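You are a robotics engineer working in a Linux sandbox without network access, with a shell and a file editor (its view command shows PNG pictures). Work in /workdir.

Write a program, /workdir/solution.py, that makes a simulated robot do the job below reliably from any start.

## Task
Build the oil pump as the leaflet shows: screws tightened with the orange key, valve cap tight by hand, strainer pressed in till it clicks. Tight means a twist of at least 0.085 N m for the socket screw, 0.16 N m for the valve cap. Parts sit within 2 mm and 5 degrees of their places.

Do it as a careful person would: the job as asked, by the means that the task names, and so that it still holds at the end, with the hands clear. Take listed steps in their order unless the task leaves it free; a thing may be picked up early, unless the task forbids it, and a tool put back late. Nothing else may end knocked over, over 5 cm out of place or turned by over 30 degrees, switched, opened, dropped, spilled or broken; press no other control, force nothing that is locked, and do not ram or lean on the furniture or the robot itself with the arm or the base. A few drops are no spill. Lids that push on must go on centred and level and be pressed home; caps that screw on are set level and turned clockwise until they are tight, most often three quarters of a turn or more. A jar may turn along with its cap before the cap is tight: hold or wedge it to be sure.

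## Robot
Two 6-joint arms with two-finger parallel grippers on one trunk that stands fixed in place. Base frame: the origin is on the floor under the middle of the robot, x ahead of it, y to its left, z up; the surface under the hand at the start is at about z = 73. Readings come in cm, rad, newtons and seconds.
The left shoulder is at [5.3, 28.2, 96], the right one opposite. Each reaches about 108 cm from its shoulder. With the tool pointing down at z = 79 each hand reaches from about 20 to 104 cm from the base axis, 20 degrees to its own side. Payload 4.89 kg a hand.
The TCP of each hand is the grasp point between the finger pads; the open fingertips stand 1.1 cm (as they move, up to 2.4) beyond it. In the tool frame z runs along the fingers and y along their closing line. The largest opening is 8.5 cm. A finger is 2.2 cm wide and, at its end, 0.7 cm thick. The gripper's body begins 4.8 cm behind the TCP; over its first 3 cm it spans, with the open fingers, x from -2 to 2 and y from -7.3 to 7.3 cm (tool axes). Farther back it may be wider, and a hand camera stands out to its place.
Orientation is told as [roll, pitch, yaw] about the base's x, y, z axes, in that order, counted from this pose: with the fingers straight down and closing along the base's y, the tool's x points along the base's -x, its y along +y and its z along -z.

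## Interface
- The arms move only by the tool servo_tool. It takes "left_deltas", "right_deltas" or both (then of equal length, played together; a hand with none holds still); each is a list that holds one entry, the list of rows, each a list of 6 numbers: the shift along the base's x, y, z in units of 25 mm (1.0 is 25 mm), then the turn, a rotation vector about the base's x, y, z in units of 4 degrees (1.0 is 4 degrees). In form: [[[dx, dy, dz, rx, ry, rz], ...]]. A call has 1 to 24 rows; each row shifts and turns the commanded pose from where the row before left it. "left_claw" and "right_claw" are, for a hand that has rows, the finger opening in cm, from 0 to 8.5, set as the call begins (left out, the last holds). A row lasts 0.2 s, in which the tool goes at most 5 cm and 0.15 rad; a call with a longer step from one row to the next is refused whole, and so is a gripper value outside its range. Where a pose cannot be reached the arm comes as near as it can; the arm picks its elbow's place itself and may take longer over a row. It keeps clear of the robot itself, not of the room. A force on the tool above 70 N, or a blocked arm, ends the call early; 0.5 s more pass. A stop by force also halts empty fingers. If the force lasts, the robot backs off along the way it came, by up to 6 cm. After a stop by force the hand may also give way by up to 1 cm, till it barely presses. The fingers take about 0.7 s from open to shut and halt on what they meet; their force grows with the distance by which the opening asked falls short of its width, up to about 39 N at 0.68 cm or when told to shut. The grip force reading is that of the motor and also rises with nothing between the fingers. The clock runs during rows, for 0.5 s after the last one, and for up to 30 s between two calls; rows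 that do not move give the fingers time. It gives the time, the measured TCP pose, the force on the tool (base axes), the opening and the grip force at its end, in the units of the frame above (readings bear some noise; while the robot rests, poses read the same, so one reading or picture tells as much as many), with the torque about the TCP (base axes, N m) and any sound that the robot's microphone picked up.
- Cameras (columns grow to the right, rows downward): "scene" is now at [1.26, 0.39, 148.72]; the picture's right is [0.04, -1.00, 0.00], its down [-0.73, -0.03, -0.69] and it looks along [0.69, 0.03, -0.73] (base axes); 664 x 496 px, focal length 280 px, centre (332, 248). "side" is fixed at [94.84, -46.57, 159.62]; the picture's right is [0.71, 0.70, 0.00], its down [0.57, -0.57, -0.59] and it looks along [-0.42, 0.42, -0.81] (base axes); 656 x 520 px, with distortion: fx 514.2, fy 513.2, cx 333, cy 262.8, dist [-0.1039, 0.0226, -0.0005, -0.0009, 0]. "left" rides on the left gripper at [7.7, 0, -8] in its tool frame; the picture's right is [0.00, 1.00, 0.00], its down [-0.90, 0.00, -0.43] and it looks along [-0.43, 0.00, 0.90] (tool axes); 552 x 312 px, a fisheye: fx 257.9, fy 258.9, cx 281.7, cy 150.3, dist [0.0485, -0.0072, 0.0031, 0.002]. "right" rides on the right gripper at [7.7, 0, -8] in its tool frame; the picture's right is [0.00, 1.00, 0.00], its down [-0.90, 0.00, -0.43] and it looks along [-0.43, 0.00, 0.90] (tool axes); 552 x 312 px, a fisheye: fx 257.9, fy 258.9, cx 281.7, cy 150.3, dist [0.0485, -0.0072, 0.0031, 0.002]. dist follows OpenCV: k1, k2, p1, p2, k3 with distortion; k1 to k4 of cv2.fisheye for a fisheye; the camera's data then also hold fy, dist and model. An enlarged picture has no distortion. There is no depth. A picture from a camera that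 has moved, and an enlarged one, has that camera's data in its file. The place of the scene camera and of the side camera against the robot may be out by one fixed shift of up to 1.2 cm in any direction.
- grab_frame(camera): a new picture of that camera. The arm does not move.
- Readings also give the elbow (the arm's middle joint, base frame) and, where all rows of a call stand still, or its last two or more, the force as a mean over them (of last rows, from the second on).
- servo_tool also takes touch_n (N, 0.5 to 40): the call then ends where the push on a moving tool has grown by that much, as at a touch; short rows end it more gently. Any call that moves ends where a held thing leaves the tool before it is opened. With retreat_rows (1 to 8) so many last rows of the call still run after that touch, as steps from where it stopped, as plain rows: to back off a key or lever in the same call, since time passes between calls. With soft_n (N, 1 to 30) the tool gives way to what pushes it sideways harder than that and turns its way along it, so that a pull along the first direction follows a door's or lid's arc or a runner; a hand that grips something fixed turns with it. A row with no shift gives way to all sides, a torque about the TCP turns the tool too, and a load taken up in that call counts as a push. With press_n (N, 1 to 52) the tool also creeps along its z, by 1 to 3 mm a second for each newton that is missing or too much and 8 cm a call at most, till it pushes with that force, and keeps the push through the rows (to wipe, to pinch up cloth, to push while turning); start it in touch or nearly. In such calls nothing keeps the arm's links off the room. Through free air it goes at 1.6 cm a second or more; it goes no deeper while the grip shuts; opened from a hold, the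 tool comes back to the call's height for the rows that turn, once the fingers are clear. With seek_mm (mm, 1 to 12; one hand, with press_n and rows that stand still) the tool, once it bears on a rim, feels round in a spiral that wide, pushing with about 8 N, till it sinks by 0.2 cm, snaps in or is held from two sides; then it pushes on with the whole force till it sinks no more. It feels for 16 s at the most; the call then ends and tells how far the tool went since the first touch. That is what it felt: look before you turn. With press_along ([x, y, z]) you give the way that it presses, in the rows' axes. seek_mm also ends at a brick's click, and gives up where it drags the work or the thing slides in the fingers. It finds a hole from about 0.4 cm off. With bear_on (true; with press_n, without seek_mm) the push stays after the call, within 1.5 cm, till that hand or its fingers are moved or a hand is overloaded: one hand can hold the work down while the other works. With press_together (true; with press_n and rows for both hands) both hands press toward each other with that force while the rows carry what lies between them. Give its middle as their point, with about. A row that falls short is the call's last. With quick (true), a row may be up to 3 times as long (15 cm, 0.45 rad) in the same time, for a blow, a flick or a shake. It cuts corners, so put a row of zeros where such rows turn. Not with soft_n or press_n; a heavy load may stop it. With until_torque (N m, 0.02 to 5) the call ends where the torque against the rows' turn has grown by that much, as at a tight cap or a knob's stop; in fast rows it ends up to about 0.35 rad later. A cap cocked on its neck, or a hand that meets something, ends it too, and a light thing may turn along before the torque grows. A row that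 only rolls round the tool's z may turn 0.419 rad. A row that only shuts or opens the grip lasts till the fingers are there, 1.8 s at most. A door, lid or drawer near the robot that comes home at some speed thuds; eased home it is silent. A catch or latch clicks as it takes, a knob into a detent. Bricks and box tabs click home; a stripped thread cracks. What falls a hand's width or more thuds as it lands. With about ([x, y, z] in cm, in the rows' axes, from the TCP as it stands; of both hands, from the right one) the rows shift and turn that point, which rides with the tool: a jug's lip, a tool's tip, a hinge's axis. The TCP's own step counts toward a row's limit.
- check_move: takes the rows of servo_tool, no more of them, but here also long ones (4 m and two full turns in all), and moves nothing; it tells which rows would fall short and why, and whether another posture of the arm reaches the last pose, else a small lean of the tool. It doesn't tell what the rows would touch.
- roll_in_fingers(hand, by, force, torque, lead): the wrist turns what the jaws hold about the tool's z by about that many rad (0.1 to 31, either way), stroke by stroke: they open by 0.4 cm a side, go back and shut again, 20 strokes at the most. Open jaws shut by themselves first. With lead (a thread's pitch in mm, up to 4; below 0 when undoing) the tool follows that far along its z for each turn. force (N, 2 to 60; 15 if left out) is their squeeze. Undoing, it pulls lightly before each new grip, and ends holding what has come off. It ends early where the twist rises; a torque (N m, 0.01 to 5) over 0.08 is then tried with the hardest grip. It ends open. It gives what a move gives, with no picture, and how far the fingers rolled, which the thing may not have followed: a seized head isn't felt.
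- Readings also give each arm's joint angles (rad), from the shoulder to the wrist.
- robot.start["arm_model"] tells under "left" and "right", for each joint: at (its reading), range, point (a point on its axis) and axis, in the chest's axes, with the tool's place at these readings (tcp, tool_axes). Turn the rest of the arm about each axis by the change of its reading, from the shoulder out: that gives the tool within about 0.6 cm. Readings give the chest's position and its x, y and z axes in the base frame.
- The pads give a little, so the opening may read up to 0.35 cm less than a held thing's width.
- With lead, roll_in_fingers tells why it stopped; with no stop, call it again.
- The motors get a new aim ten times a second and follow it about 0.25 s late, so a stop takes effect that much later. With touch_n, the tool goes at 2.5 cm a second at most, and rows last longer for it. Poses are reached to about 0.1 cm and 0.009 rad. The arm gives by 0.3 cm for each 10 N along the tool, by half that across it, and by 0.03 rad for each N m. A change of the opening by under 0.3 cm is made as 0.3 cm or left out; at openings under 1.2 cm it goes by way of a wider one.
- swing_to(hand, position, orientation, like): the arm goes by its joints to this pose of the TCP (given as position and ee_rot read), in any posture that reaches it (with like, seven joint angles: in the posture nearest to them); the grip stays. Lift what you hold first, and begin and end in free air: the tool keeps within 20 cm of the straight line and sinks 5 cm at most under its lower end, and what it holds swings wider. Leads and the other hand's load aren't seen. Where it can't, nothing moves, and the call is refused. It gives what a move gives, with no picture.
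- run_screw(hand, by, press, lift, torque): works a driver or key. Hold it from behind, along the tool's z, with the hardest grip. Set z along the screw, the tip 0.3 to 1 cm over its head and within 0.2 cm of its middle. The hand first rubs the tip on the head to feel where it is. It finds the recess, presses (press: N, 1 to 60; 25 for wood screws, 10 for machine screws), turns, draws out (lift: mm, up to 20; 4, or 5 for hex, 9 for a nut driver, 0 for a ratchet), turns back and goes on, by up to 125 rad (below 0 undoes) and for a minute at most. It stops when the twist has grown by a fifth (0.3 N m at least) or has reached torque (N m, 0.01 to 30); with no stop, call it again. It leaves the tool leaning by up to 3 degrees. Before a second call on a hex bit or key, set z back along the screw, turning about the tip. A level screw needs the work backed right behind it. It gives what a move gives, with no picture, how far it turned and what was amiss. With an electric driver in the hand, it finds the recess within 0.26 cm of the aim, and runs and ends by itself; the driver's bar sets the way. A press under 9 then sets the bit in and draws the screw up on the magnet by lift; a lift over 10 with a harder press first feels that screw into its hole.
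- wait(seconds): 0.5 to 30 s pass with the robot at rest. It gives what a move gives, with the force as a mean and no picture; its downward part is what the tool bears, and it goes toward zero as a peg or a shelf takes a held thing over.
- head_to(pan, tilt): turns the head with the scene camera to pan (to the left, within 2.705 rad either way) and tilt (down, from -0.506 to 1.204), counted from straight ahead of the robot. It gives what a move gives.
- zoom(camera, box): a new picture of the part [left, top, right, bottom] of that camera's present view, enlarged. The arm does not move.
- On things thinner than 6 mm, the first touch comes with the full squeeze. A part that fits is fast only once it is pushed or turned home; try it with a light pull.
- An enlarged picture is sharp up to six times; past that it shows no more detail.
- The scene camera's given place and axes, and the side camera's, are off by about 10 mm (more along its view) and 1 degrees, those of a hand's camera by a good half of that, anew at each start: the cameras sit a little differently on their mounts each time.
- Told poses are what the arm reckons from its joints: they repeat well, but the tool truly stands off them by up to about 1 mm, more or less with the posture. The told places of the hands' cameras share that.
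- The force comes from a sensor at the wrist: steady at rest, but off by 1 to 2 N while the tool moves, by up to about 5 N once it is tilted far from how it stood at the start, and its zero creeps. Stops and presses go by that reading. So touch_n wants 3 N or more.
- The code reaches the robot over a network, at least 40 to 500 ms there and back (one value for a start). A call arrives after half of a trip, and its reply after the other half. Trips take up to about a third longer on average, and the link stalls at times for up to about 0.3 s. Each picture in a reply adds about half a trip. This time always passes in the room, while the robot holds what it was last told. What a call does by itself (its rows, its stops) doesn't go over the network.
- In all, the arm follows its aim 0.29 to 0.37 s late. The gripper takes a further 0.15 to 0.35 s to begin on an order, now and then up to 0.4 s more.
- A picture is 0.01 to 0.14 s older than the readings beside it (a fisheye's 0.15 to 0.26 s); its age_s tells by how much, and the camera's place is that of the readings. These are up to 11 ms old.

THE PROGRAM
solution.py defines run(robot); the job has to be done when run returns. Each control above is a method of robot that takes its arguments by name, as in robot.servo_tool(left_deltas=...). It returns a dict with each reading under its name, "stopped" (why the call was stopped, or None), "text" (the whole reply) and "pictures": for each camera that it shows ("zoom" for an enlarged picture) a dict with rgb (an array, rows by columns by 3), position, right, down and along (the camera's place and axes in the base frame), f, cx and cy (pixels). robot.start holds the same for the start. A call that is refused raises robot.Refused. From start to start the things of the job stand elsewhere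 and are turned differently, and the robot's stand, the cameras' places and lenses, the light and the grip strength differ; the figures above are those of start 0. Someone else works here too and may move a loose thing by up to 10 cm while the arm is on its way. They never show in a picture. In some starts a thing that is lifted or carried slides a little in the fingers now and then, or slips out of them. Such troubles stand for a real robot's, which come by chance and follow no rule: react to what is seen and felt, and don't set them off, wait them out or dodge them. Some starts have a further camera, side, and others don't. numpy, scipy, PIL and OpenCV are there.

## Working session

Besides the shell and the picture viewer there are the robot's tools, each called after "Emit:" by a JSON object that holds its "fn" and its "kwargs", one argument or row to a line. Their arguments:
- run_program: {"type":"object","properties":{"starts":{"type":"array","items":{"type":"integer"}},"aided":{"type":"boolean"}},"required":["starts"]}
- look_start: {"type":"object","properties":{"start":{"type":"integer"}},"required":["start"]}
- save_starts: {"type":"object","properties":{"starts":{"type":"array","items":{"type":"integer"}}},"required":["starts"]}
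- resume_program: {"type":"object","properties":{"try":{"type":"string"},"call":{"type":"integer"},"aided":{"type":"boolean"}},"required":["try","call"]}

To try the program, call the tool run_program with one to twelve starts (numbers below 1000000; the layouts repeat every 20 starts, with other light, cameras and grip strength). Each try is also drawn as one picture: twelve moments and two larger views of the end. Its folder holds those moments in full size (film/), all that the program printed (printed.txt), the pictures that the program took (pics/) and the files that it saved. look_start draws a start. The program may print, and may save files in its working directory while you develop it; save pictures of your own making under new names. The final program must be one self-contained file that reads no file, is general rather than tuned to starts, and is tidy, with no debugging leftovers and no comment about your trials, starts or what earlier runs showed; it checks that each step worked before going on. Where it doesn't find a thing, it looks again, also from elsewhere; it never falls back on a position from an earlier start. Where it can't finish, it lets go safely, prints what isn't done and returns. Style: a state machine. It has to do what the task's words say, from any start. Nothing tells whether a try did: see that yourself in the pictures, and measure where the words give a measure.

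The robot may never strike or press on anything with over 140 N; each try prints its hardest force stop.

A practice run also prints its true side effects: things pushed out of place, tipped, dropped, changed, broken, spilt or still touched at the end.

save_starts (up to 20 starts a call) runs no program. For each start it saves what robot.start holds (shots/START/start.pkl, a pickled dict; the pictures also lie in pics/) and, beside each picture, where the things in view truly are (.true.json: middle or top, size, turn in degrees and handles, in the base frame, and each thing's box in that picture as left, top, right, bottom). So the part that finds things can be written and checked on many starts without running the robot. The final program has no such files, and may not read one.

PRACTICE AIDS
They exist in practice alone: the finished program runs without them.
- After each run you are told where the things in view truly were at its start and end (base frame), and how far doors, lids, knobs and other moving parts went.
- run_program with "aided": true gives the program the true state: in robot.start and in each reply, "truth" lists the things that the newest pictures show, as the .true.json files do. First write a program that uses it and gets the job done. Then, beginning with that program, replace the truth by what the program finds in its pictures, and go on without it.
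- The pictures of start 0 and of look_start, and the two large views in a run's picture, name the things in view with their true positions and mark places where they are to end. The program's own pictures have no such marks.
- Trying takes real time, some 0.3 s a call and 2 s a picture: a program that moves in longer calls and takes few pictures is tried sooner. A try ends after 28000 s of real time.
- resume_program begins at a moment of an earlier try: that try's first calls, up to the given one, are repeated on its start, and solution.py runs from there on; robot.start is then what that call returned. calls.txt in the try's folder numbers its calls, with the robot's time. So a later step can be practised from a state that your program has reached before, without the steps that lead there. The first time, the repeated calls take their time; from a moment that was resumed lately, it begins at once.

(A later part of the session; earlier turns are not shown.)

```bash
cd /workdir && cat src/e_search.py src/f_bench.py
```

```text
# -------------------------------------------------------------------- search

class Patch:
    """The part of a view around a point, resampled so that a shape has a standard size in it."""

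    def __init__(self, view, shape, centre, span):
        self.shape, self.eye, self.scale = shape, view.eye, 26 / shape.reach
        self.axes, self.far = frame(centre - view.eye), np.linalg.norm(centre - view.eye)
        self.span = int(span * self.scale) + 1
        self.half = self.span + 42
        line = np.arange(-self.half, self.half + 1) / self.scale
        pixels = view.project(centre + grid(line, line) @ self.axes[:, :2].T)
        blur = max(0.3, 0.6 * np.linalg.norm(pixels[self.half, self.half] - pixels[self.half, self.half + 1]))
        clear = view.within(pixels) & (view.sample(view.silhouette(filter(None, [view.hand])), pixels) == 0)
        self.shown = clear[self.half - 20:self.half + 21, self.half - 20:self.half + 21].mean()

        tones = cv2.GaussianBlur(view.sample(cv2.GaussianBlur(view.tones, (0, 0), blur), pixels), (0, 0), 0.8)
        down, right = np.gradient(tones, axis=(0, 1))
        power = (down ** 2 + right ** 2).sum(2) + 0.009 ** 2
        maps = {'straight': (down ** 2 - right ** 2).sum(2) / power, 'slanted': 2 * (down * right).sum(2) / power}
        maps.update({s.stuff: view.sample(view.likeness(s.stuff), pixels) for s in shape.solids})
        size = 2 * self.span + 1
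        self.windows = {name: sliding_window_view(cv2.GaussianBlur(np.float32(image * clear), (0, 0), 0.7), (size, size))
                        for name, image in maps.items()}

    def place(self, points):
        c = (points - self.eye) @ self.axes
        return c[..., :2] / c[..., 2:] * self.far * self.scale

    def gather(self, name, points):
        index = np.clip(self.place(points).round().astype(int) + 42, 0, 84)
        return self.windows[name][index[:, 0], index[:, 1]]

    def scores(self, axes, middle):
        """How well the shape, turned so, matches at each shift in the picture."""
        if self.shape.round:
            axes = frame(axes[:, 2], self.eye - middle)
        T = pose(axes, middle - axes @ self.shape.middle)
        (points, tangents), patches = self.shape.look((self.eye - middle) @ axes)
        points, tangents = apply(T, points[::2]), tangents[::2] @ axes.T
        along = self.place(points + 0.01 * tangents) - self.place(points)
        weights = np.linalg.norm(along, axis=1)
        a, b = (along / (weights[:, None] + 1e-9)).T
        edges = (np.tensordot(weights * (b * b - a * a), self.gather('straight', points), 1)
                 - np.tensordot(weights * 2 * a * b, self.gather('slanted', points), 1)) / weights.sum()
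        colour = 0.0
        for side, weight in ((0, 1.0), (1, -0.8)):
            samples = [self.gather(name, apply(T, patch[side][::2])) for name, patch in patches.items()]
            colour = colour + weight * np.concatenate(samples).mean(0)
        return edges + 0.6 * colour


def attitudes(shape):
    """The ways in which a part may be turned."""
    if not shape.round:
        return [rot(a * Z) @ rot(tilt * X) for tilt in np.radians([0, 30, 60, 90, 120, 180])
                for a in spread(0, 2 * np.pi, 0.2)]
    tilts = np.radians([0, 14, 28, 45, 63, 78, 90, 104, 122, 145, 180])
    return [frame(bearing(a, tilt)) for tilt in tilts for a in spread(0, 2 * np.pi, 0.25 / max(np.sin(tilt), 0.01))]


def scan(shape, views, centre, span, ground, keep=4):
    """Tries a shape in all attitudes near a point, on the ground or on something low; returns the best bodies."""
    patches = [Patch(view, shape, centre, 1.3 * span + 0.4) for view in views if view.within(view.project(centre))]
    patches = [patch for patch in patches if patch.shown > 0.6]
    if not patches:
        return []
    stride = max(0.06 * shape.reach, span / 9)
    line = np.arange(-int(span / stride), int(span / stride) + 1) * stride
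    rises = np.arange(0, 1.8, stride)
    hull, lookups, found = shape.surface(0.5) - shape.middle, {}, []
    for axes in attitudes(shape):
        lift = round((ground - (hull @ axes[2]).min() - centre[2]) / stride)
        if lift not in lookups:
            places = centre + grid(line, line, rises + lift * stride).reshape(-1, 3)
            lookups[lift] = places, [p.place(places).round().astype(int) + p.span + 1 for p in patches]
        places, indices = lookups[lift]
        total = sum(np.pad(patch.scores(axes, centre), 1)[tuple(np.clip(index, 0, 2 * patch.span + 2).T)]
                    for patch, index in zip(patches, indices)) / len(patches)
        found.append((float(total.max()), Body(shape, pose(axes, places[total.argmax()] - axes @ shape.middle))))
    best = []
    for _, body in sorted(found, key=lambda pair: -pair[0]):
        if len(best) < keep and all((angle(body.axis, other.axis) if shape.round else turn_between(body.T, other.T)) > 0.5
                                    for other in best):
            best.append(body)
    return best


def colour_match(body, views, blockers=()):
    """How far the pictures show the body's colours within its outline and other ones around it."""
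    sums, counts = np.zeros(2), np.zeros(2)
    for view in views:
        axes = frame(body.axis, view.eye - body.middle) if body.shape.round else body.T[:3, :3]
        T = pose(axes, body.T[:3, 3])
        for stuff, sides in body.shape.look((view.eye - body.middle) @ axes)[1].items():
            for side, points in enumerate(sides):
                points = apply(T, points)
                points = points[view.shows(points, blockers)]
                if len(points):
                    sums[side] += view.sample(view.likeness(stuff), view.project(points)[None]).sum()
                    counts[side] += len(points)
    return float(sums / np.maximum(counts, 1) @ (1, -0.8))


def best_fit(guesses, views, slack, blockers=(), **freedom):
    """Fits each guess; returns the evidence of edges and colours for the best one, and that body."""
    found = [(0.0, None)]
    for guess in guesses:
        body, edges = fit(guess, views, slack, blockers, **freedom)
        found.append((edges + 0.5 * colour_match(body, views, blockers), body))
    return max(found, key=lambda pair: pair[0])


def recognise(shape, views, centre, span, ground, blockers=()):
    """The best fitting pose of a shape near a point, as (evidence, body)."""
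    return best_fit(scan(shape, views, centre, span, ground), views, 0.13 * shape.reach, blockers)


def blobs(views, stuff, radius, table, known, count):
    """The places on the table where the pictures most agree on a spot of this stuff and size."""
    eye, ground = np.mean([view.eye for view in views], 0), table.high[2]
    low, high = np.maximum(eye - 42, table.low), np.minimum(eye + 42, table.high)
    level = grid(np.arange(low[0], high[0], 0.3), np.arange(low[1], high[1], 0.3), [ground])[:, :, 0]
    spots = []
    for view in views:
        clear = 1 - view.silhouette([*known, *filter(None, [view.hand])])
        size = 0.75 * radius * np.mean(view.f) / (view.eye[2] - ground)
        down, right = np.gradient(cv2.GaussianBlur(view.likeness(stuff) * clear, (0, 0), size))
        (a, b), (_, c) = np.gradient(down), np.gradient(right)
        spots.append((size ** 2 * np.sqrt(np.maximum(a * c - b * b, 0)) * (a < 0), clear))
    heats = []
    rises = np.arange(0.4, 1.5 + 2 * radius, 0.7)
    for rise in rises:
        total, seen = 0.0, 0.0
        for view, (spot, clear) in zip(views, spots):
            pixels = view.project(level + rise * Z)
            shown = view.within(pixels, 6) * view.sample(clear, pixels)
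            total, seen = total + shown * np.sqrt(np.maximum(view.sample(spot, pixels), 0)), seen + shown
        heats.append(total / np.maximum(seen + 0.2, 1.6))
    heat = np.max(heats, 0)
    peaks = np.argwhere((heat == ndimage.maximum_filter(heat, int(2 * (radius + 0.6) / 0.3))) & (heat > 0.1))
    peaks = sorted(map(tuple, peaks), key=lambda peak: -heat[peak])[:count]
    return [level[peak] + rises[np.argmax([h[peak] for h in heats])] * Z for peak in peaks]


def mat_colour(view, ground):
    """The mat's colour in this camera, taken where it does not gleam."""
    pixels = view.project(grid(np.arange(36.0, 85), np.arange(-45.0, 50), [ground])[:, :, 0])
    logs = np.log(view.sample(cv2.GaussianBlur(view.rgb, (0, 0), 1), pixels)[view.within(pixels)] + 3.0)
    red, green, blue = logs.T
    logs = logs[(green > red) & (green > blue) & (2 * green - red - blue < 0.5)]
    return np.exp(np.median(logs[logs[:, 1] < np.median(logs[:, 1])], 0))


class Plan:
    """The pictures laid on a level plane."""
    STEP = 0.4

    def __init__(self, views, height):
        self.places = grid(np.arange(15, 115, self.STEP), np.arange(-85, 90, self.STEP), [height])[:, :, 0]
        self.layers = []
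        for view in views:
            pixels = view.project(self.places)
            shown = view.within(pixels, 8) & (view.sample(view.silhouette([view.hand]), pixels) == 0)
            self.layers.append((view, pixels, shown / np.linalg.norm(self.places - view.eye, axis=-1) ** 4))

    def share(self, stuff):
        total = sum(weight * view.sample(view.likeness(stuff), pixels) for view, pixels, weight in self.layers)
        return np.float32(total / (sum(weight for _, _, weight in self.layers) + 1e-15))

    def slab(self, image, shape, yaws, ground):
        """Lays the shape's first block where the image is brightest under it and darkest around it."""
        block = shape.solids[0]
        line = np.arange(-50, 51) * self.STEP
        found = []
        for yaw in yaws:
            gap = block.distance(grid(line, line, [block.high[2]])[:, :, 0] @ rot(yaw * Z))
            inside, around = gap < 1e-6, (gap > 0.4) & (gap < 2)
            heat = cv2.filter2D(image, -1, np.float32(inside / inside.sum() - 0.6 * around / around.sum()))
            x, y, _ = self.places[np.unravel_index(heat.argmax(), heat.shape)]
            found.append((float(heat.max()), Body(shape, pose(rot(yaw * Z), (x, y, ground)))))
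        return max(found, key=lambda pair: pair[0])


# --------------------------------------------------------------------- bench

TABLE_TOP = 73.0
CRUISE = TABLE_TOP + 9.0


def tilted(yaw=0.0, pitch=0.0, roll=0.0):
    """Tool axes turned so from straight down; a pitch above zero points the fingers back at the robot."""
    return rot(yaw * Z) @ rot(pitch * Y) @ rot(roll * X) @ HAND_DOWN


def raised(body):
    """A board or the pump without the plate that it stands on."""
    return Body(Shape(body.shape.solids[1:]), body.T)


class Bench:
    """Knows what stands where, and gets the arms and their cameras round it."""

    def __init__(self, robot):
        self.link = Link(robot)
        self.left, self.right = self.arms = Arm(self.link, 'left'), Arm(self.link, 'right')
        self.things = {}
        self.fitted = {}

    def other(self, arm):
        return self.right if arm is self.left else self.left

    def arms_for(self, point):
        """Both arms, the one on the point's side first."""
        return self.arms if point[1] > 0 else self.arms[::-1]

    @property
    def middle(self):
        """The place on the table midway between the boards."""
        return (self.things['gear board'].T[:3, 3] + self.things['cover board'].T[:3, 3]) / 2

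    def place(self, name, body):
        """Notes where a thing is; the pump takes its fitted parts along."""
        self.things[name] = body
        if name == 'pump':
            self.things.update({part: local.at(body.T @ local.T) for part, local in self.fitted.items()})

    def around(self, point, within, without=()):
        return [body for name, body in self.things.items() if name not in without and body.distance(point) < within]

    # ---- keeping clear

    def clearance(self, points, without=(), limit=3.0):
        """How far each point is from the things on the bench, counted up to the limit."""
        flat = points.reshape(-1, 3)
        room, centre = np.full(len(flat), limit), flat.mean(0)
        for body in self.around(centre, np.linalg.norm(flat - centre, axis=1).max() + limit, without):
            local = apply(inv(body.T), flat)
            near = ((local > body.shape.low - limit) & (local < body.shape.high + limit)).all(1)
            room[near] = np.minimum(room[near], body.shape.distance(local[near]))
        return room.reshape(points.shape[:-1])

    def room(self, arm, T, opening=None, without=(), loaded=True, alone=False):
        """The least room, up to 3 cm, that the arm with what it holds has at a tool pose."""
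        links = arm.links(T)
        if links is None:
            return -np.inf
        points, radii = hand_balls(round(arm.opening if opening is None else opening, 1))
        room = min(3.0, (self.clearance(apply(T, points), without, 3.6) - radii).min(),
                   (self.clearance(links[0], without, 9.0) - links[1]).min())
        if loaded and arm.load:
            room = min(room, self.clearance(apply(T @ arm.load.T, arm.load.shape.surface(0.5)), without).min())
        return room if alone else min(room, self.room_between(arm, T, self.other(arm).pose, opening))

    def room_between(self, arm, T, other_T, opening=None):
        """The least room between the two arms at these tool poses."""
        other, opening = self.other(arm), round(arm.opening if opening is None else opening, 1)
        hands = Body(hand_shape(opening), T), Body(hand_shape(other.opening), other_T)
        links, gaps = (arm.links(T), other.links(other_T)), [3.0]
        for balls, hand in zip(links, hands[::-1]):
            if balls:
                gaps.append((hand.distance(balls[0]) - balls[1]).min())
        if all(links):
            (mine, my_radii), (others, other_radii) = links
            gaps.append((np.linalg.norm(mine[:, None] - others, axis=2) - my_radii[:, None] - other_radii).min())
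        if np.linalg.norm(T[:3, 3] - other_T[:3, 3]) < 35:
            points, radii = hand_balls(opening)
            gaps.append((hands[1].distance(apply(T, points)) - radii).min())
        return float(min(gaps))

    # ---- moving

    def lowest(self, arm, T):
        """The height of the lowest point of the hand and its load at a tool pose."""
        hand = apply(T, hand_balls(round(arm.opening, 1))[0])[:, 2].min()
        return min(hand, arm.load.at(T @ arm.load.T).bottom) if arm.load else hand

    def route(self, arm, start, goal, low=False):
        """A clear path from one tool pose to another, or None; unless low, it passes over all the parts."""
        ends = [self.room(arm, T) for T in (start, goal)]
        if ends[1] < 0:
            return None
        ends[0] = max(ends[0], -3.0)
        low = low or np.linalg.norm((goal - start)[:2, 3]) < 2.5 and turn_between(start, goal) < 0.5
        floors = [T[2, 3] + max(CRUISE - self.lowest(arm, T), 0) for T in (start, goal)]

        def over(T, height):
            return [moved(T, (height - T[2, 3]) * Z)] * bool(height - T[2, 3] > 0.4)

        ways = [[]] * bool(low) + [over(start, floors[0]) + over(goal, floors[1])]
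        ways += [over(start, max(floors) + rise) + over(goal, max(floors) + rise) for rise in (0, 4, 9, 16)]
        for height in (96, 106):
            front = arm.posed((42, (start[1, 3] + goal[1, 3]) / 2, height))
            ways += [over(start, floors[0] + rise) + [front] + over(goal, floors[1] + rise) for rise in (0, 6)]

        def needed(T):
            """Little room will do only straight above a tight end."""
            offsets = T[:3, 3] - start[:3, 3], T[:3, 3] - goal[:3, 3]
            return min(1.2, *(min(0.7 * room, room) - 0.08 + 0.3 * np.hypot(*off[:2]) + 0.3 * max(abs(off[2]) - 7, 0)
                              for off, room in zip(offsets, ends)))

        for way in ways:
            legs = list(itertools.pairwise([start, *way, goal]))
            if all(self.room(arm, T) > needed(T) for a, b in legs for T in arm.between(a, b, 1.5)):
                return [T for a, b in legs for T in arm.between(a, b) + [b]]
        return None

    def travel(self, arm, goal, opening=None, low=False):
        """Takes the arm through free air to a tool pose."""
        if opening is not None and abs(opening - arm.opening) > 0.25:
            arm.grip(opening)
        start = arm.pose
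        if abs(arm.spin(start)) > SPIN_LIMIT - 0.03:
            self.follow(arm, arm.between(start, arm.posed(start[:3, 3], start[:3, 2], 0.94 * arm.spin(start))))
        path = self.route(arm, arm.pose, goal, low)
        if path is None:
            raise Setback(f'the {arm.side} arm finds no clear way')
        self.follow(arm, path)

    def follow(self, arm, path):
        stopped = self.link.play({arm: path})['stopped']
        if stopped:
            raise Setback(f'the {arm.side} arm was stopped: {stopped}')
        if np.linalg.norm(arm.pose[:3, 3] - path[-1][:3, 3]) > 0.6:
            raise Setback(f'the {arm.side} arm fell short')

    def creep(self, arm, goal, touch, stride=0.5):
        """Moves straight and slowly to a tool pose or till the tool meets something; returns how far it falls short."""
        short = np.inf
        for _ in range(3):
            stopped = self.link.play({arm: arm.between(arm.pose, goal, stride, 0.04)}, touch_n=touch)['stopped']
            before, short = short, float(np.linalg.norm(arm.pose[:3, 3] - goal[:3, 3]))
            if arm.load and arm.opening < 0.15:
                raise Setback(f'the load has slipped from the {arm.side} hand')
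            if not stopped or short < 0.12 or short > before - 0.1:
                break
        return short

    def rest(self, arm):
        """Sends the arm out of the way."""
        home = arm.posed((40, 30 * arm.sign - 4, 102))
        if np.linalg.norm(arm.pose[:3, 3] - home[:3, 3]) > 2:
            self.travel(arm, home)

    # ---- looking

    def station(self, arm, eye, axes):
        """The tool pose, with these axes, that puts the arm's camera at the eye."""
        return pose(axes, eye - axes @ arm.camera[:3, 3])

    def facing(self, arm, target, distance, axes):
        """The tool pose, with these axes, from which the camera sees the target clear of the fingers."""
        return self.station(arm, target - distance * axes @ arm.camera[:3, :3] @ unit((0, -0.2, 1)), axes)

    def close_looks(self, arm, body, radius):
        """Pictures of a body from three sides, or none if the arm cannot get there."""
        target, points = body.middle, apply(body.T, body.shape.surface(0.6))
        blockers = [other for other in self.around(target, 20) if other.distance(target) > 0.3]
        options = []
        for yaw, pitch, roll in ((0, 0, 0), (0, -0.3, 0), (0, 0, 0.35), (0, -0.3, 0.35), (0.9, 0, 0), (-0.9, 0, 0),
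                                 (0, 0.35, 0), (0, -0.6, 0), (0, 0, -0.35)):
            axes = tilted(yaw, pitch, roll)
            for far, (back, aside) in itertools.product(
                    (21, 26), ((0.1, 0), (0.55, 0.3), (0.55, -0.3), (0.15, 0.4), (0.15, -0.4))):
                eye = target + far * axes @ unit((back, aside, -1))
                T = self.station(arm, eye, axes)
                if self.room(arm, T, FULL_OPEN, alone=True) > 1.5:
                    hidden = np.mean(np.any([other.hides(points, eye, -0.02) for other in blockers], 0))
                    options.append((T, unit(eye - target), far / 30 + 2 * hidden + 0.3 * (abs(yaw) + abs(pitch) + abs(roll))))
            if len(options) > 13:
                break
        if len(options) < 3:
            return []

        def worth(trio):
            a, b, c = (way for _, way, _ in trio)
            return 3 * min(angle(a, b), angle(b, c), angle(a, c), 0.5) - sum(cost for _, _, cost in trio)

        views = []
        self.rest(self.other(arm))
        for T, _, _ in max(itertools.combinations(options, 3), key=worth):
            self.travel(arm, T, FULL_OPEN)
            views.append(arm.close_view(target, radius))
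        return views

    def survey(self, arm, centre):
        """Whole and enlarged pictures of about 50 by 50 cm of the table, from two places."""
        wide, close = [], []
        self.rest(self.other(arm))
        for back, inward, pitch in ((2, -3, 0.2), (18, 7, 0)):
            eye = np.array([centre[0] - back, centre[1] - inward * arm.sign, TABLE_TOP + 43])
            toward = np.array([np.sign(50 - eye[0]), -np.sign(eye[1]), 0])
            options = (self.station(arm, eye + step * toward, tilted(0, pitch)) for step in range(0, 30, 3))
            T = next((T for T in options if self.room(arm, T, FULL_OPEN) > 2), None)
            if T is not None:
                self.travel(arm, T, FULL_OPEN)
                wide.append(arm.wide_view())
                for x, y in itertools.product((-11, 7), (-12, 12)):
                    close.append(arm.close_view(np.array([centre[0] + x, centre[1] + y, TABLE_TOP]), 15))
        return wide, close

    # ---- getting to know the bench

    def overview(self, back):
        """A whole picture of the bench from each hand."""
        goals = {arm: pose(tilted(0, 0.2), (56 - back, 22 * arm.sign, 110 + back)) for arm in self.arms}
        self.link.play({arm: arm.between(arm.pose, goal) for arm, goal in goals.items()},
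                       dict.fromkeys(self.arms, FULL_OPEN), rest=1)
        views = [arm.wide_view() for arm in self.arms]
        for arm, view in zip(self.arms, views):
            arm.white = view.white = mat_colour(view, TABLE_TOP)
        return views

    def spot_pump(self, views):
        """The pump, roughly and perhaps the wrong way round, by its blue plate."""
        plan = Plan(views, TABLE_TOP + 1)
        score, pump = plan.slab(plan.share('blue'), PUMP, spread(0, np.pi, 0.06), TABLE_TOP)
        if score < 0.2:
            raise Setback('the pump is not in sight')
        return pump

    def chart(self, views):
        """Finds the boards, the table's edges and the leaflet in whole pictures."""
        plan = Plan(views, TABLE_TOP + 1)
        xs, ys = plan.places[:, 0, 0], plan.places[0, :, 1]
        wood = plan.share('wood')
        for name, shape, sign in (('gear board', GEAR_BOARD, 1), ('cover board', COVER_BOARD, -1)):
            side = sign * (ys - self.things['pump'].T[1, 3]) > 0
            score, self.things[name] = plan.slab(wood * side, shape, spread(-0.4, 0.4, 0.03) - np.pi / 2, TABLE_TOP)
            if score < 0.5:
                raise Setback(f'the {name} is not in sight')
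        self.things['post'] = Body(KEY_POST, self.things['cover board'].T @ KEY_POST_ON_BOARD)
        x, y, _ = self.middle

        plan = Plan(views, TABLE_TOP)
        mat = plan.share('mat')
        across = ys[ndimage.minimum_filter1d(mat[(xs > x - 30) & (xs < x - 16)].mean(0), 5) > 0.5]
        along = xs[ndimage.minimum_filter1d(mat[:, np.abs(ys - y) < 30].mean(1), 5) > 0.5]
        if not len(across) or not len(along) or across[-1] < y + 40:
            raise Setback('the edges of the table are not in sight')
        table = Block((min(along[0], x - 35), x + 38), (min(across[0], y - 55) - 1, across[-1] + 1), (TABLE_TOP - 4, TABLE_TOP))
        self.things['table'] = Body(Shape([table]), pose())
        self.things['wall'] = Body(Shape([Block((-50, 150), (across[-1] + 2, 150), (0, 250))]), pose())
        self.things['back wall'] = Body(Shape([Block((x + 38, 200), (-150, 150), (0, 250))]), pose())

        paper = plan.share('paper') * (xs > x + 10)[:, None] * (np.abs(ys - y) < 50) > 0.5
        paper = ndimage.binary_opening(ndimage.binary_closing(paper, np.ones((1, 9))), np.ones((2, 25)))
        foot = np.argmax(paper.sum(1) * plan.STEP > 25)
        if foot:
            run = np.convolve(paper[foot:foot + 4].any(0), np.ones(int(42 / plan.STEP)), 'same')
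            origin = xs[foot], ys[run == run.max()].mean(), TABLE_TOP
            self.things['leaflet'] = Body(LEAFLET, pose(rot(LEAFLET_LEAN * Y), origin))

    def refine_board(self, name, views):
        self.things[name], _ = fit(self.things[name], views, 0.8, give=(1, 1, 0.02, 1e-4, 1e-4, 0.05))
        self.things['post'] = Body(KEY_POST, self.things['cover board'].T @ KEY_POST_ON_BOARD)

    def calibrate(self, arm):
        """Finds how the arm's camera truly sits, and where the pump is; returns the camera's correction."""
        pump = self.things['pump']
        target, views = apply(pump.T, FACE * Z), []
        self.rest(self.other(arm))
        for yaw, pitch, roll, far in ((0, 0.1, 0, 25), (-1.1, 0, 0, 21), (0, -0.3, 0, 24), (1.1, 0, 0, 21),
                                      (0, 0.4, 0, 21), (0, 0, -0.35 * arm.sign, 22), (0, 0, 0.3 * arm.sign, 22)):
            options = (self.facing(arm, target, far + more, tilted(yaw, pitch, roll)) for more in (0, 3, 6))
            T = next((T for T in options if self.room(arm, T, FULL_OPEN) > 2.5), None)
            if T is not None:
                self.travel(arm, T, FULL_OPEN)
                views.append(arm.close_view(target, 9 if views else 11.5))
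        if len(views) < 5:
            raise Setback(f'the {arm.side} camera cannot get round the pump')
        found = []
        for half_turn in (0, np.pi):
            start = pump.at(pump.T @ pose(rot(half_turn * Z)))
            seen, _ = max((fit(start.at(moved(start.T, (x, y, 0))), views[:1], 0.7, give=(1, 1, 1, 0.01, 0.01, 0.1))
                           for x in (-1, 0, 1) for y in (-1, 0, 1)), key=lambda pair: pair[1])
            for share in (0, 0.5, 1):
                x, y = (seen.T + share * (start.T - seen.T))[:2, 3]
                guess = seen.at(pose(rot(heading(seen.T) * Z), (x, y, TABLE_TOP)))
                first = inv(views[0].T) @ guess.T @ inv(seen.T) @ views[0].T
                placed, error, _ = calibrate(guess, [view.corrected(first) for view in views], 1.0)
                placed, rest, agree = calibrate(placed, [view.corrected(first @ error) for view in views], 0.25)
                found.append((agree, placed, first @ error @ rest))
        agree, placed, error = max(found, key=lambda trio: trio[0])
        worst = min(fit(placed, [view.corrected(error)], 0.1, give=(1e-3,) * 6)[1] for view in views)
        if agree < 0.5 or worst < 0.3:
            raise Setback(f'the {arm.side} camera does not make out the pump')
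        self.place('pump', placed)
        arm.mount_error = arm.mount_error @ error
        return error

    def find_pump(self, arm):
        """Finds the pump anew after it has been moved."""
        self.rest(self.other(arm))
        self.travel(arm, pose(tilted(0, 0.2), (self.middle[0] - 14, self.middle[1] + 6 * arm.sign, 106)), FULL_OPEN)
        rough = self.spot_pump([arm.wide_view()])
        views = [arm.close_view(rough.middle, 13)]
        guesses = [rough.at(moved(rough.T, (x, y, 0)) @ pose(rot(turn * Z)))
                   for x, y, turn in itertools.product((-1, 0, 1), (-1, 0, 1), (0, np.pi))]
        found = [fit(guess, views, 0.7, [part.at(guess.T @ part.T) for part in self.fitted.values()],
                     give=(1, 1, 0.03, 1e-4, 1e-4, 0.1)) for guess in guesses]
        pump, agree = max(found, key=lambda pair: pair[1])
        if agree < 0.45:
            raise Setback('the pump cannot be made out')
        self.place('pump', pump)
```

```bash
cd /workdir && cat src/g_grips.py src/h_finder.py src/i_hands.py
```

```text
# --------------------------------------------------------------------- grips

class Kind:
    """A kind of part.

    count: how many there are. sure: the evidence from which it counts as seen.
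    blob: the stuff and radius by which it shows from afar, and how far its middle may be from there.
    top: the width, and the height of the fingertips on it, for a grip along its axis.
    flank: the width, the lower and upper end of the stretch, and its distance from the axis, for a grip
    from the side that leaves the top to the other hand. twin: a turn after which it looks the same.
    """

    def __init__(self, name, shape, count, sure, blob, top, flank, twin=None):
        self.name, self.shape, self.count, self.sure = name, shape, count, sure
        self.blob, self.top, self.flank, self.twin = blob, top, flank, twin

    def twins(self, body):
        if self.twin is None:
            return [body]
        return [body, body.at(body.T @ turned(pose(), np.pi * self.twin, self.shape.middle))]


KINDS = {kind.name: kind for kind in (
    Kind('long gear', LONG_GEAR, 1, 0.62, ('grey', 1.6, 1.9), (1.2, 4.2), (3.4, 1.1, 2.9, 0)),
    Kind('short gear', SHORT_GEAR, 1, 0.62, ('grey', 1.6, 1.6), (1.2, 2.85), (3.4, 1.1, 2.45, 0)),
    Kind('plunger', PLUNGER, 1, 0.62, ('steel', 0.6, 1.4), (0.6, 3.35), (1.2, 0.1, 1.8, 0)),
    Kind('spring', SPRING, 1, 0.95, ('red', 0.7, 1.1), (1.06, 2.1), (1.06, 0.0, 1.8, 0), twin=X),
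    Kind('cap', CAP, 1, 0.72, ('brass', 1.5, 1.3), (3.0, 1.3), (3.0, 0.0, 1.05, 0)),
    Kind('strainer', STRAINER, 1, 0.66, ('grey', 1.9, 1.7), (4.2, 2.65), (2.0, 1.2, 2.25, 0)),
    Kind('cover', COVER, 1, 0.75, ('green', 3.2, 2.5), (5.6, 0.12), (5.6, 0.0, 1.0, 2.5)),
    Kind('pin', PIN, 2, 0.75, ('brass', 0.55, 0.85), (0.8, 1.5), (0.8, 0.1, 1.2, 0), twin=X),
    Kind('screw', SCREW, 3, 0.68, ('black', 0.55, 0.8), (1.0, 1.36), (0.58, 0.08, 1.1, 0)),
    Kind('key', KEY, 1, 0.75, ('orange', 1.5, 5.2), (1.6, 8.3), (0.54, 5.0, 7.7, 0), twin=Z))}
LOOKALIKES = {'long gear': 'short gear', 'short gear': 'long gear'}


class Style(enum.Enum):
    TOP = 'along its axis, fit for setting it in'
    FLANK = 'from the side, fit for handing it over'
    ROUGH = 'anyhow, fit only for laying it elsewhere'


class Grip(collections.namedtuple('Grip', 'style body G width opening worth')):
    """A way to take a body: G is the tool's pose in its frame, opening the width to come with."""

    @property
    def T(self):
        return self.body.T @ self.G

    def flipped(self):
        return self._replace(G=self.G @ np.diag([-1.0, -1.0, 1.0, 1.0]))


def pinch(width, point, ahead, closing, depth=0.0, across=0.0):
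    """The tool pose at which a point lies between the pads, so deep behind their ends and so far off their middle."""
    axes = np.column_stack([np.cross(closing, ahead), closing, ahead])
    return pose(axes, point - axes @ (across, 0, fingertip(width) - depth))


def sideways(slant, roll):
    """The ways ahead and of closing for a hand that comes at an upright axis from the side."""
    return -bearing(roll, np.pi - slant), bearing(roll - np.pi / 2)


def top_grips(kind, body):
    width, tips = kind.top
    if body.axis[2] > 0.4:
        spins = spread(0, np.pi, 0.17) if kind.shape.round else [np.pi / 2]
        asides = (0, -1.7, 1.7) if kind.shape is COVER else [0]
        for spin, aside, short in itertools.product(spins, asides, (0, 0.15, 0.3)):
            G = pinch(width, np.array([aside, 0, tips + short]), -Z, bearing(spin))
            yield G, width, -3 * short - 0.3 * abs(aside)


def flank_grips(kind, body):
    width, low, limit, aside = kind.flank
    up = body.T[2, :3]
    rolls = (0, np.pi) if aside else np.arctan2(up[1], up[0]) + np.linspace(0, 2 * np.pi, 28, endpoint=False)
    for slant, depth in itertools.product(np.radians([90, 101, 112, 78, 62, 45]), (1.0, 0.6, 0.44, 0.32, 0.22)):
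        height = limit - depth * (np.cos(slant) + np.sin(slant)) + min(0, (1.3 + depth) * np.cos(slant))
        G = pinch(width, np.array([aside, 0, height]), *sideways(slant, 0), depth, depth - PAD_HALF_WIDTH)
        line = apply(inv(G), grid([aside], [0], spread(low, limit, 0.05))[0, 0])
        held = 0.05 * np.sum((np.abs(line[:, 0]) < PAD_HALF_WIDTH - 0.05) & (line[:, 2] < fingertip(width) - 0.1))
        worth = min(held, 1) + 1.5 * min(depth, 0.3 + 0.2 * width) - 0.6 * abs(slant - np.pi / 2)
        for roll in rolls:
            rolled = pose(rot(roll * Z)) @ G
            lean = angle(rolled[:3, 2], -up)
            if held > 0.4 and lean < 1.15:
                yield rolled, width, worth - 0.3 * lean


def rough_grips(kind, body):
    up, length = body.T[2, :3], kind.shape.high[2]
    posts = [s for s in kind.shape.solids if isinstance(s, Post) and not s.at.any() and s.z1 - s.z0 > 0.5]
    for roll in np.arctan2(up[1], up[0]) + np.linspace(0, 2 * np.pi, 18, endpoint=False):
        holds = [(2 * post.radius, np.clip(kind.shape.middle[2], post.z0 + 0.3, post.z1 - 0.3), *sideways(slant, roll))
                 for post in posts for slant in np.radians([90, 70, 110, 45, 135])]
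        if kind.shape.round:
            holds.append((length, length / 2, -bearing(roll), Z))
        for (width, height, ahead, closing), depth, across in itertools.product(holds, (0.8, 0.45, 0.3, 0.2), (0, -0.5, 0.5, -0.85, 0.85)):
            lean = angle(ahead, -up)
            if lean < 0.95:
                yield pinch(width, height * Z, ahead, closing, depth, across), width, 2 * min(depth, 0.5) - 0.5 * abs(across) - 0.3 * lean


def ranked_grips(bench, arm, name, kind, style, clutter, tried):
    """The grips of one style for which the fingertips have room, the best first."""
    source = {Style.TOP: top_grips, Style.FLANK: flank_grips, Style.ROUGH: rough_grips}[style]
    grips = [Grip(style, body, G, width, width + play, worth - cost)
             for body in kind.twins(bench.things[name]) for G, width, worth in source(kind, body)
             for play, cost in ((1.2, 0), (0.6, 0.3))]

    def ends(opening, back=0.0):
        return np.array([apply(grip.T, finger_ends(round(opening(grip), 2)) - back * Z) for grip in grips])

    def room(opening, back=0.0):
        return bench.clearance(ends(opening, back), [name], 1.0).min(1)

    for test in (lambda: room(lambda grip: grip.width) - 0.02,
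                 lambda: room(lambda grip: grip.opening) - 0.02,
                 lambda: bench.things[name].distance(ends(lambda grip: grip.width + 0.25)).min(1)):
        grips = grips and list(itertools.compress(grips, test() > 0))
    if not grips:
        return []
    scores = (3 * np.minimum(room(lambda grip: grip.opening, 0.25), 0.3)
              + 1.5 * np.minimum(room(lambda grip: grip.opening, 0.6), 0.6))
    for index, grip in enumerate(grips):
        T = grip.T
        x, y, z = apply(inv(T), clutter).T
        caught = (np.abs(x) < PAD_HALF_WIDTH + 0.1) & (np.abs(y) < grip.opening / 2 + 0.8) & (z < fingertip(grip.width) + 0.25)
        repeats = sum(abs(T[:3, 1] @ other[:3, 1]) > 0.99 and T[:3, 2] @ other[:3, 2] > 0.99 for other in tried)
        scores[index] += grip.worth - min(0.1 * caught.sum(), 1.5) - 0.7 * repeats - 0.1 * abs(np.sin(arm.spin(T)))
    return [grips[index] for index in np.argsort(-scores)]


def feasible(bench, arm, name, grip, destination=None):
    """Whether the whole arm has room for a grip, and for bringing the part to its destination with it."""
    def room(back, opening):
        return bench.room(arm, grip.T @ shift(z=-back), opening, [name], alone=True)

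    points, radii = hand_balls(round(grip.width + 0.25, 1))
    return (room(0, grip.opening) > 0 and room(0, grip.width) > 0 and room(1.5, grip.opening) > 0.1
            and bench.room(arm, grip.T @ shift(z=-STANDOFF), grip.opening, alone=True) > 0.1
            and (grip.body.distance(apply(grip.T, points)) - radii).min() > -0.05
            and (destination is None or bench.room(arm, destination @ grip.G, grip.opening, alone=True) > -0.3))


# ------------------------------------------------------------- finding parts

Sighting = collections.namedtuple('Sighting', 'name evidence views clutter')


def settled(body):
    """The body, set upright and on the surface under it where it is so within the error of the pictures."""
    if angle(body.axis, Z) * body.shape.reach < 0.11:
        body = body.at(turned(body.T, np.cross(body.axis, Z), body.middle))
    gap = min(body.bottom - TABLE_TOP - np.array([0, BOARD_TOP, PLATE_TOP]), key=lambda gap: abs(gap + 0.1))
    return body.at(moved(body.T, -gap * Z)) if -0.35 < gap < 0.15 else body


class Finder:
    """Keeps track of the loose parts, and searches for those that are not where they were."""

    def __init__(self, bench):
        self.bench, self.loose, self.serial = bench, {}, itertools.count(1)
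        self.last_places, self.decoys = {}, []

    def note(self, kind, body):
        name = f'{kind.name} {next(self.serial)}'
        self.loose[name], self.bench.things[name] = kind, body
        return name

    def forget(self, name):
        self.last_places[self.loose.pop(name)] = self.bench.things.pop(name).middle

    def known(self, kind):
        return [name for name, other in self.loose.items() if other is kind]

    def blockers(self, point, without=()):
        """What may hide a part at this point."""
        return self.bench.around(point, 15, [*without, 'table', 'gear board', 'cover board'])

    def vacant(self, body):
        return self.bench.clearance(body.middle[None])[0] > 0.12

    def spot(self, kind, views, on_pump=False):
        """What looks like this kind of part in enlarged pictures, as (evidence, body), the best first."""
        things = self.bench.things
        area = things['table'].shape.solids[0]
        known = [things[name] for name in [*self.loose, *self.bench.fitted, 'post', 'leaflet'] if name in things]
        known += [raised(things[name]) for name in ('pump', 'gear board', 'cover board')]
        if on_pump:
            x, y, _ = things['pump'].middle
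            area = Block((x - 9, x + 9), (y - 9, y + 9), (TABLE_TOP, TABLE_TOP + FACE))
            known = [body for body in known if body.shape.round]
        stuff, radius, span = kind.blob
        found = []
        for centre in blobs(views, stuff, radius, area, known, 5 if radius > 1 else 7 + 2 * kind.count):
            evidence, body = recognise(kind.shape, views, centre, span, area.high[2])
            if body and evidence > 0.65 * kind.sure and self.vacant(body):
                found.append((evidence, body))
            if sum(evidence > kind.sure + 0.25 for evidence, _ in found) >= kind.count:
                break
        return sorted(found, key=lambda pair: -pair[0])

    def take_stock(self, views, names):
        """Notes the parts of these kinds: the large ones first, and the clearest of those first."""
        for large in (True, False):
            kinds = [KINDS[name] for name in names if (KINDS[name].blob[1] > 1) == large]
            found = [(evidence - kind.sure, kind, body) for kind in kinds for evidence, body in self.spot(kind, views)]
            for margin, kind, body in sorted(found, key=lambda trio: -trio[0]):
                if margin > -0.12 and len(self.known(kind)) < kind.count and self.vacant(body):
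                    self.note(kind, settled(body))

    def clutter(self, body, views):
        """Points on the table round a body where something unknown lies, such as a lead."""
        line = np.arange(-4, 4, 0.15)
        points = grid(body.middle[0] + line, body.middle[1] + line, [TABLE_TOP + 0.25]).reshape(-1, 3)
        points = points[self.bench.clearance(points, ['table'], 1.0) > 0.3]
        if not len(points):
            return points
        blockers = self.bench.around(body.middle, 10, ['table'])
        shown = np.array([view.shows(points, blockers) for view in views])
        mat = np.array([view.sample(view.likeness('mat'), view.project(points)[None])[0] for view in views])
        return points[shown.any(0) & ((shown * mat).max(0) < 0.3)]

    def examine(self, name):
        """Looks closely at a noted part and notes its exact pose; returns what was seen, or None."""
        bench, kind, guess = self.bench, self.loose[name], self.bench.things[name]
        arms = bench.arms_for(guess.middle)
        views = next(filter(None, (bench.close_looks(arm, guess, guess.shape.reach + 2.5) for arm in arms)), None)
        if views is None:
            return None
        blockers, ground = self.blockers(guess.middle, [name]), max(TABLE_TOP, guess.bottom - 0.9)
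        guesses = [guess, *scan(kind.shape, views, guess.middle, 0.4 * kind.shape.reach + 0.4, ground)]
        evidence, body = best_fit(guesses, views, 0.13 * kind.shape.reach, blockers)
        if body is None:
            return None
        if kind.name in LOOKALIKES:
            other = KINDS[LOOKALIKES[kind.name]]
            better, instead = recognise(other.shape, views, body.middle, 1.6, ground, blockers)
            if better > max(evidence + 0.04, other.sure) and not self.known(other):
                self.note(other, settled(instead))
                return None
        bench.things[name] = body = settled(min(kind.twins(body), key=lambda twin: turn_between(twin.T, guess.T)))
        return Sighting(name, evidence, views, self.clutter(body, views))

    def candidates(self, kind, offset):
        """Names of what may be a part of this kind: the noted ones, then whatever fresh surveys show."""
        bench = self.bench
        yield from self.known(kind)
        last = self.last_places.get(kind, bench.middle)
        sectors = [bench.middle + (x, y, 0) for x, y in ((0, 26), (0, -26), (-18, 0), (-16, 40), (-16, -42))]
        for centre in [last + 2 * X, *sorted(sectors, key=lambda sector: np.linalg.norm(sector - last))]:
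            _, views = bench.survey(bench.arms_for(centre)[0], centre + offset)
            found = self.spot(kind, views) if views else []
            if views and np.linalg.norm(centre - bench.things['pump'].middle) < 14:
                found = sorted(found + self.spot(kind, views, on_pump=True), key=lambda pair: -pair[0])
            found = [body for _, body in found
                     if not any(other is kind and np.linalg.norm(place - body.middle) < 0.8 for other, place in self.decoys)]
            del views
            for body in found[:2]:
                if self.vacant(body):
                    yield self.note(kind, settled(body))

    def find(self, kind):
        """A sighting of a part of this kind; a doubtful one will do only if two searches show nothing better."""
        doubtful = []
        for offset in ((0, 0, 0), (7, -8, 0)):
            for name in self.candidates(kind, offset):
                before = self.bench.things[name]
                sighting = self.examine(name)
                if sighting and sighting.evidence > kind.sure:
                    return sighting
                if sighting:
                    doubtful.append((sighting.evidence, self.bench.things[name]))
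                self.decoys.append((kind, before.middle))
                self.forget(name)
            self.decoys.clear()
        evidence, body = max(doubtful, key=lambda pair: pair[0], default=(0, None))
        sighting = evidence > 0.8 * kind.sure and self.examine(self.note(kind, body))
        if not sighting:
            raise NotFound(f'no {kind.name} is to be seen')
        return sighting

    def postpone(self, name):
        """Puts a part last among those of its kind."""
        self.loose[name] = self.loose.pop(name)


# ------------------------------------------------------------ handling parts

class Hands:
    """Takes, passes, measures and puts down parts."""

    def __init__(self, bench):
        self.bench = bench

    def meeting_place(self, forward, height):
        """A point over the free strip in front of the boards."""
        x, y, _ = self.bench.middle
        return np.array([max(x - 26 + forward, 40), y / 2, height])

    def close_on(self, arm, grip):
        """Shuts the fingers; the part becomes the arm's load if it is as wide as it should be."""
        width = arm.grip(0)
        if not grip.width - 0.3 < width < grip.width + 0.22:
            arm.grip(max(grip.opening, width + 0.6))
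            raise Setback(f'the fingers shut to {width:.2f} cm instead of {grip.width:.2f} cm')
        x, _, z = apply(inv(arm.pose), grip.T[:3, 3])
        arm.load, arm.load_width = grip.body.at(shift(x, 0, z) @ inv(grip.G)), width

    def take(self, arm, grip, views, blockers, wary):
        """Grips a part, after a last look at it."""
        bench, body = self.bench, grip.body
        bench.rest(bench.other(arm))
        bench.travel(arm, grip.T @ shift(z=-STANDOFF), grip.opening)
        view = arm.close_view(body.middle, 1.5 * body.shape.reach)
        turn = 0.04 / body.shape.reach
        body, _ = fit(body, [view, view, *views], 0.18, blockers, give=(0.2, 0.2, 0.01, turn, turn, turn))
        if wary and fit(body, [view], 0.08, blockers)[1] < 0.2:
            raise Setback('the part is no longer where it was')
        grip = grip._replace(body=body)
        if bench.creep(arm, grip.T @ shift(z=-0.4), 5) > 0.2 or bench.creep(arm, grip.T, 4, 0.1) > 0.35:
            raise Setback('the fingers met something on their way to the part')
        self.close_on(arm, grip)

    def lift(self, arm):
        way = unit(Z - arm.pose[:3, 2])
        if self.bench.creep(arm, moved(arm.pose, (2 + 0.6 * arm.load.shape.reach) * way), 12) > 1:
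            raise Setback('the part does not come free')

    def let_go(self, arm, back=4.0):
        """Opens the fingers and draws them off; returns the part as it was left."""
        part, arm.load = arm.held, None
        wanted = max(arm.opening, 0.4)
        play = max((0.6, 1.0, 1.4), key=lambda play: min(self.bench.room(arm, arm.pose, wanted + play), 0.2) + 0.01 * play)
        arm.grip(max(wanted + play, 1.3))
        self.bench.creep(arm, arm.pose @ shift(z=-back), 10)
        return part

    def lay_down(self, arm):
        """Puts the load on a free place of the table; returns it as it lies."""
        bench, part = self.bench, arm.held
        ring = arc(0, 0, TABLE_TOP + 0.5, 2 + part.shape.reach, 1.0)[0]
        places = [bench.middle + (x, y, 0) for x in (-21, -25) for y in range(-24, 25, 6)]
        places.sort(key=lambda place: np.linalg.norm(place - part.middle) - 4 * min(
            bench.clearance(np.vstack([ring, ring * (0, 0, 1)]) + place * (1, 1, 0), ['table'], 5.0).min(), 5))
        bench.rest(bench.other(arm))
        for place, turn in itertools.product(places[:6], (0, 0.7, -0.7, 1.5, -1.5)):
            T = moved(turned(arm.pose, turn * Z, part.middle), place - part.middle)
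            T = moved(T, (TABLE_TOP - bench.lowest(arm, T)) * Z)
            if bench.room(arm, moved(T, 1.5 * Z)) > 1.2:
                bench.travel(arm, moved(T, 1.5 * Z))
                bench.creep(arm, moved(T, -0.6 * Z), 4, 0.2)
                return self.let_go(arm)
        raise Setback('there is no free place to lay the part down')

    def sight_load(self, holder, views, aside):
        """The load in another camera's pictures, however it has slid between the pads; returns (evidence, body)."""
        part, axes = holder.held, holder.pose[:3, :3]
        pads = apply(holder.pose, (fingertip(holder.opening) - 0.5) * Z)
        tilt = min(0.25, 0.7 / part.shape.reach)
        offsets = (0, -0.5, 0.5)
        guesses = [part.at(moved(turned(part.T, turn * tilt * axes[:, 1], pads), axes @ (x, 0, z)))
                   for x, z, turn in itertools.product(offsets, offsets, (0, -1, 1))]
        guesses += [part.at(turned(part.T, turn * tilt * axes[:, 1], pads)) for turn in (-4, -3, -2, 2, 3, 4)]
        guesses.append(part.at(moved(part.T, axes[:, 2])))
        return best_fit(guesses, views, 0.33, [holder.fingers], give=(0.3, aside, 0.3, 0.01, 0.15, 0.01), axes=axes)

    def measure(self, holder):
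        """Shows the load to the other hand's camera from two opposite sides, and notes how it sits."""
        bench, watcher = self.bench, self.bench.other(holder)
        place = self.meeting_place(0, CRUISE + holder.load.shape.middle[2])
        for azimuth, pitch in itertools.product((1.1, 0.8, 1.4, 0.5), (0.65, 0.85)):
            way = bearing(-watcher.sign * azimuth)
            post = bench.facing(watcher, place, 28, frame(way * np.cos(pitch) - Z * np.sin(pitch), -Z))
            shows = [pose(axes, place - axes @ holder.load.middle)
                     for axes in (frame(-Z, sign * np.cross(way, Z)) for sign in (-1, 1))]
            if (bench.room(watcher, post, alone=True) > 1.5
                    and all(bench.room(holder, T, alone=True) > 1.5 and bench.room_between(holder, T, post) > 2.5 for T in shows)):
                break
        else:
            raise Setback('the hands cannot face each other')
        bench.rest(watcher)
        found = []
        for T in sorted(shows, key=lambda T: -abs(holder.spin(T))):
            bench.travel(holder, T, low=bool(found))
            if not found:
                bench.travel(watcher, post, FULL_OPEN)
            view = watcher.close_view(holder.held.middle, holder.load.shape.reach + 2)
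            evidence, part = self.sight_load(holder, [view], 0.02)
            found.append((evidence, part and inv(holder.pose) @ part.T))
        bench.rest(watcher)
        (worse, a), (better, b) = sorted(found, key=lambda pair: pair[0])
        if better < 0.3:
            raise Setback('the part cannot be made out in the hand')
        alike = worse > 0.3 and np.linalg.norm((a - b)[:3, 3]) < 0.6 and turn_between(a, b) < 0.1
        holder.load = holder.load.at(halfway(a, b) if alike else b)

    def receiving_grips(self, taker, giver, kind, part, giver_T):
        """The ways for the other hand to take a held part by its top, as (cost, grip)."""
        width, tips = kind.top
        across = giver_T[:3, 1] @ part.T[:3, :3]
        square = np.arctan2(across[1], across[0]) if kind.shape.round else np.pi / 2
        quarters = range(0, 4, 1 if kind.shape.round else 2)
        for quarter, (play, cost), short in itertools.product(quarters, ((1.1, 0), (0.6, 0.3)), (0, 0.2)):
            G = pinch(width, (tips + short) * Z, -Z, bearing(square + quarter * np.pi / 2))
            grip = Grip(Style.TOP, part, G, width, width + play, 0)
            if all(self.bench.room(taker, grip.T @ shift(z=-back), grip.opening, alone=True) > 1.5 for back in (0, 10)):
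                between = self.bench.room_between(taker, grip.T, giver_T, grip.opening)
                if between > 0.04:
                    yield cost + 3 * short + 0.5 * (quarter % 2) + 0.05 * abs(taker.spin(grip.T)) - 2 * min(between, 0.25), grip

    def meeting_pose(self, giver, kind):
        """The tool pose at which the giver best holds its load out to the other hand."""
        taker, load, plans = self.bench.other(giver), giver.load, []
        for (forward, rise), azimuth, lean, twist in itertools.product(
                ((2, 7), (0, 12), (-4, 17)), (1.57, 1.25, 1.0), (0.8, 0.6, 1.0, 1.2), (0, 0.3, -0.3)):
            along = bearing(-giver.sign * azimuth, np.pi - lean)
            for camera in (-1, 1):
                axes = frame(along, camera * Z) @ rot(twist * Z)
                T = pose(axes, self.meeting_place(forward, TABLE_TOP + rise) - axes @ load.middle)
                if (axes @ load.axis)[2] > 0.2 and self.bench.room(giver, T, alone=True) > 1.5:
                    effort = 0.03 * rise + abs(twist) + 0.3 * abs(azimuth - 1.57) + abs(lean - 0.8)
                    plans += [(effort + cost, T) for cost, _ in self.receiving_grips(taker, giver, kind, load.at(T @ load.T), T)]
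            if len(plans) > 20:
                break
        if not plans:
            raise Setback('the hands cannot meet')
        return min(plans, key=lambda plan: plan[0])[1]

    def hand_over(self, giver, kind):
        """Passes a part, held by its flank, to the other hand, which takes it by its top."""
        bench, taker = self.bench, self.bench.other(giver)

        def best_grip(part):
            options = list(self.receiving_grips(taker, giver, kind, part, giver.pose))
            if not options:
                raise Setback('the part leaves the other hand no room')
            return min(options, key=lambda pair: pair[0])[1]

        bench.rest(taker)
        bench.travel(giver, self.meeting_pose(giver, kind))
        part, views = giver.held, []
        grip = best_grip(part)
        wide = max(grip.opening, 4)
        for offset in ((-1, -5, -9), (-1, 5, -9), (-7, 0, -10)):
            T = grip.T @ shift(*offset)
            if bench.room(taker, T, wide) > 1:
                bench.travel(taker, T, wide, low=bool(views))
                views.append(taker.close_view(part.middle, 2 + part.shape.reach))
        evidence, part = self.sight_load(giver, views, 0.15) if len(views) > 1 else (0, None)
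        if evidence < 0.3:
            raise Setback('the part cannot be made out in the hand')
        giver.load = part.at(inv(giver.pose) @ part.T)
        grip = best_grip(part)
        bench.travel(taker, grip.T @ shift(z=-STANDOFF), grip.opening, low=True)
        views.append(taker.close_view(part.middle, 2 + part.shape.reach))
        part, _ = fit(part, views, 0.1, [giver.fingers], give=(0.2, 0.2, 0.2, 0.01, 0.05, 0.01), axes=giver.pose[:3, :3])
        grip = grip._replace(body=part)
        if bench.creep(taker, grip.T, 4, 0.3) > 0.25:
            raise Setback('the hands met before the part was between the fingers')
        self.close_on(taker, grip)
        self.let_go(giver, 5.0)
        bench.rest(giver)
```

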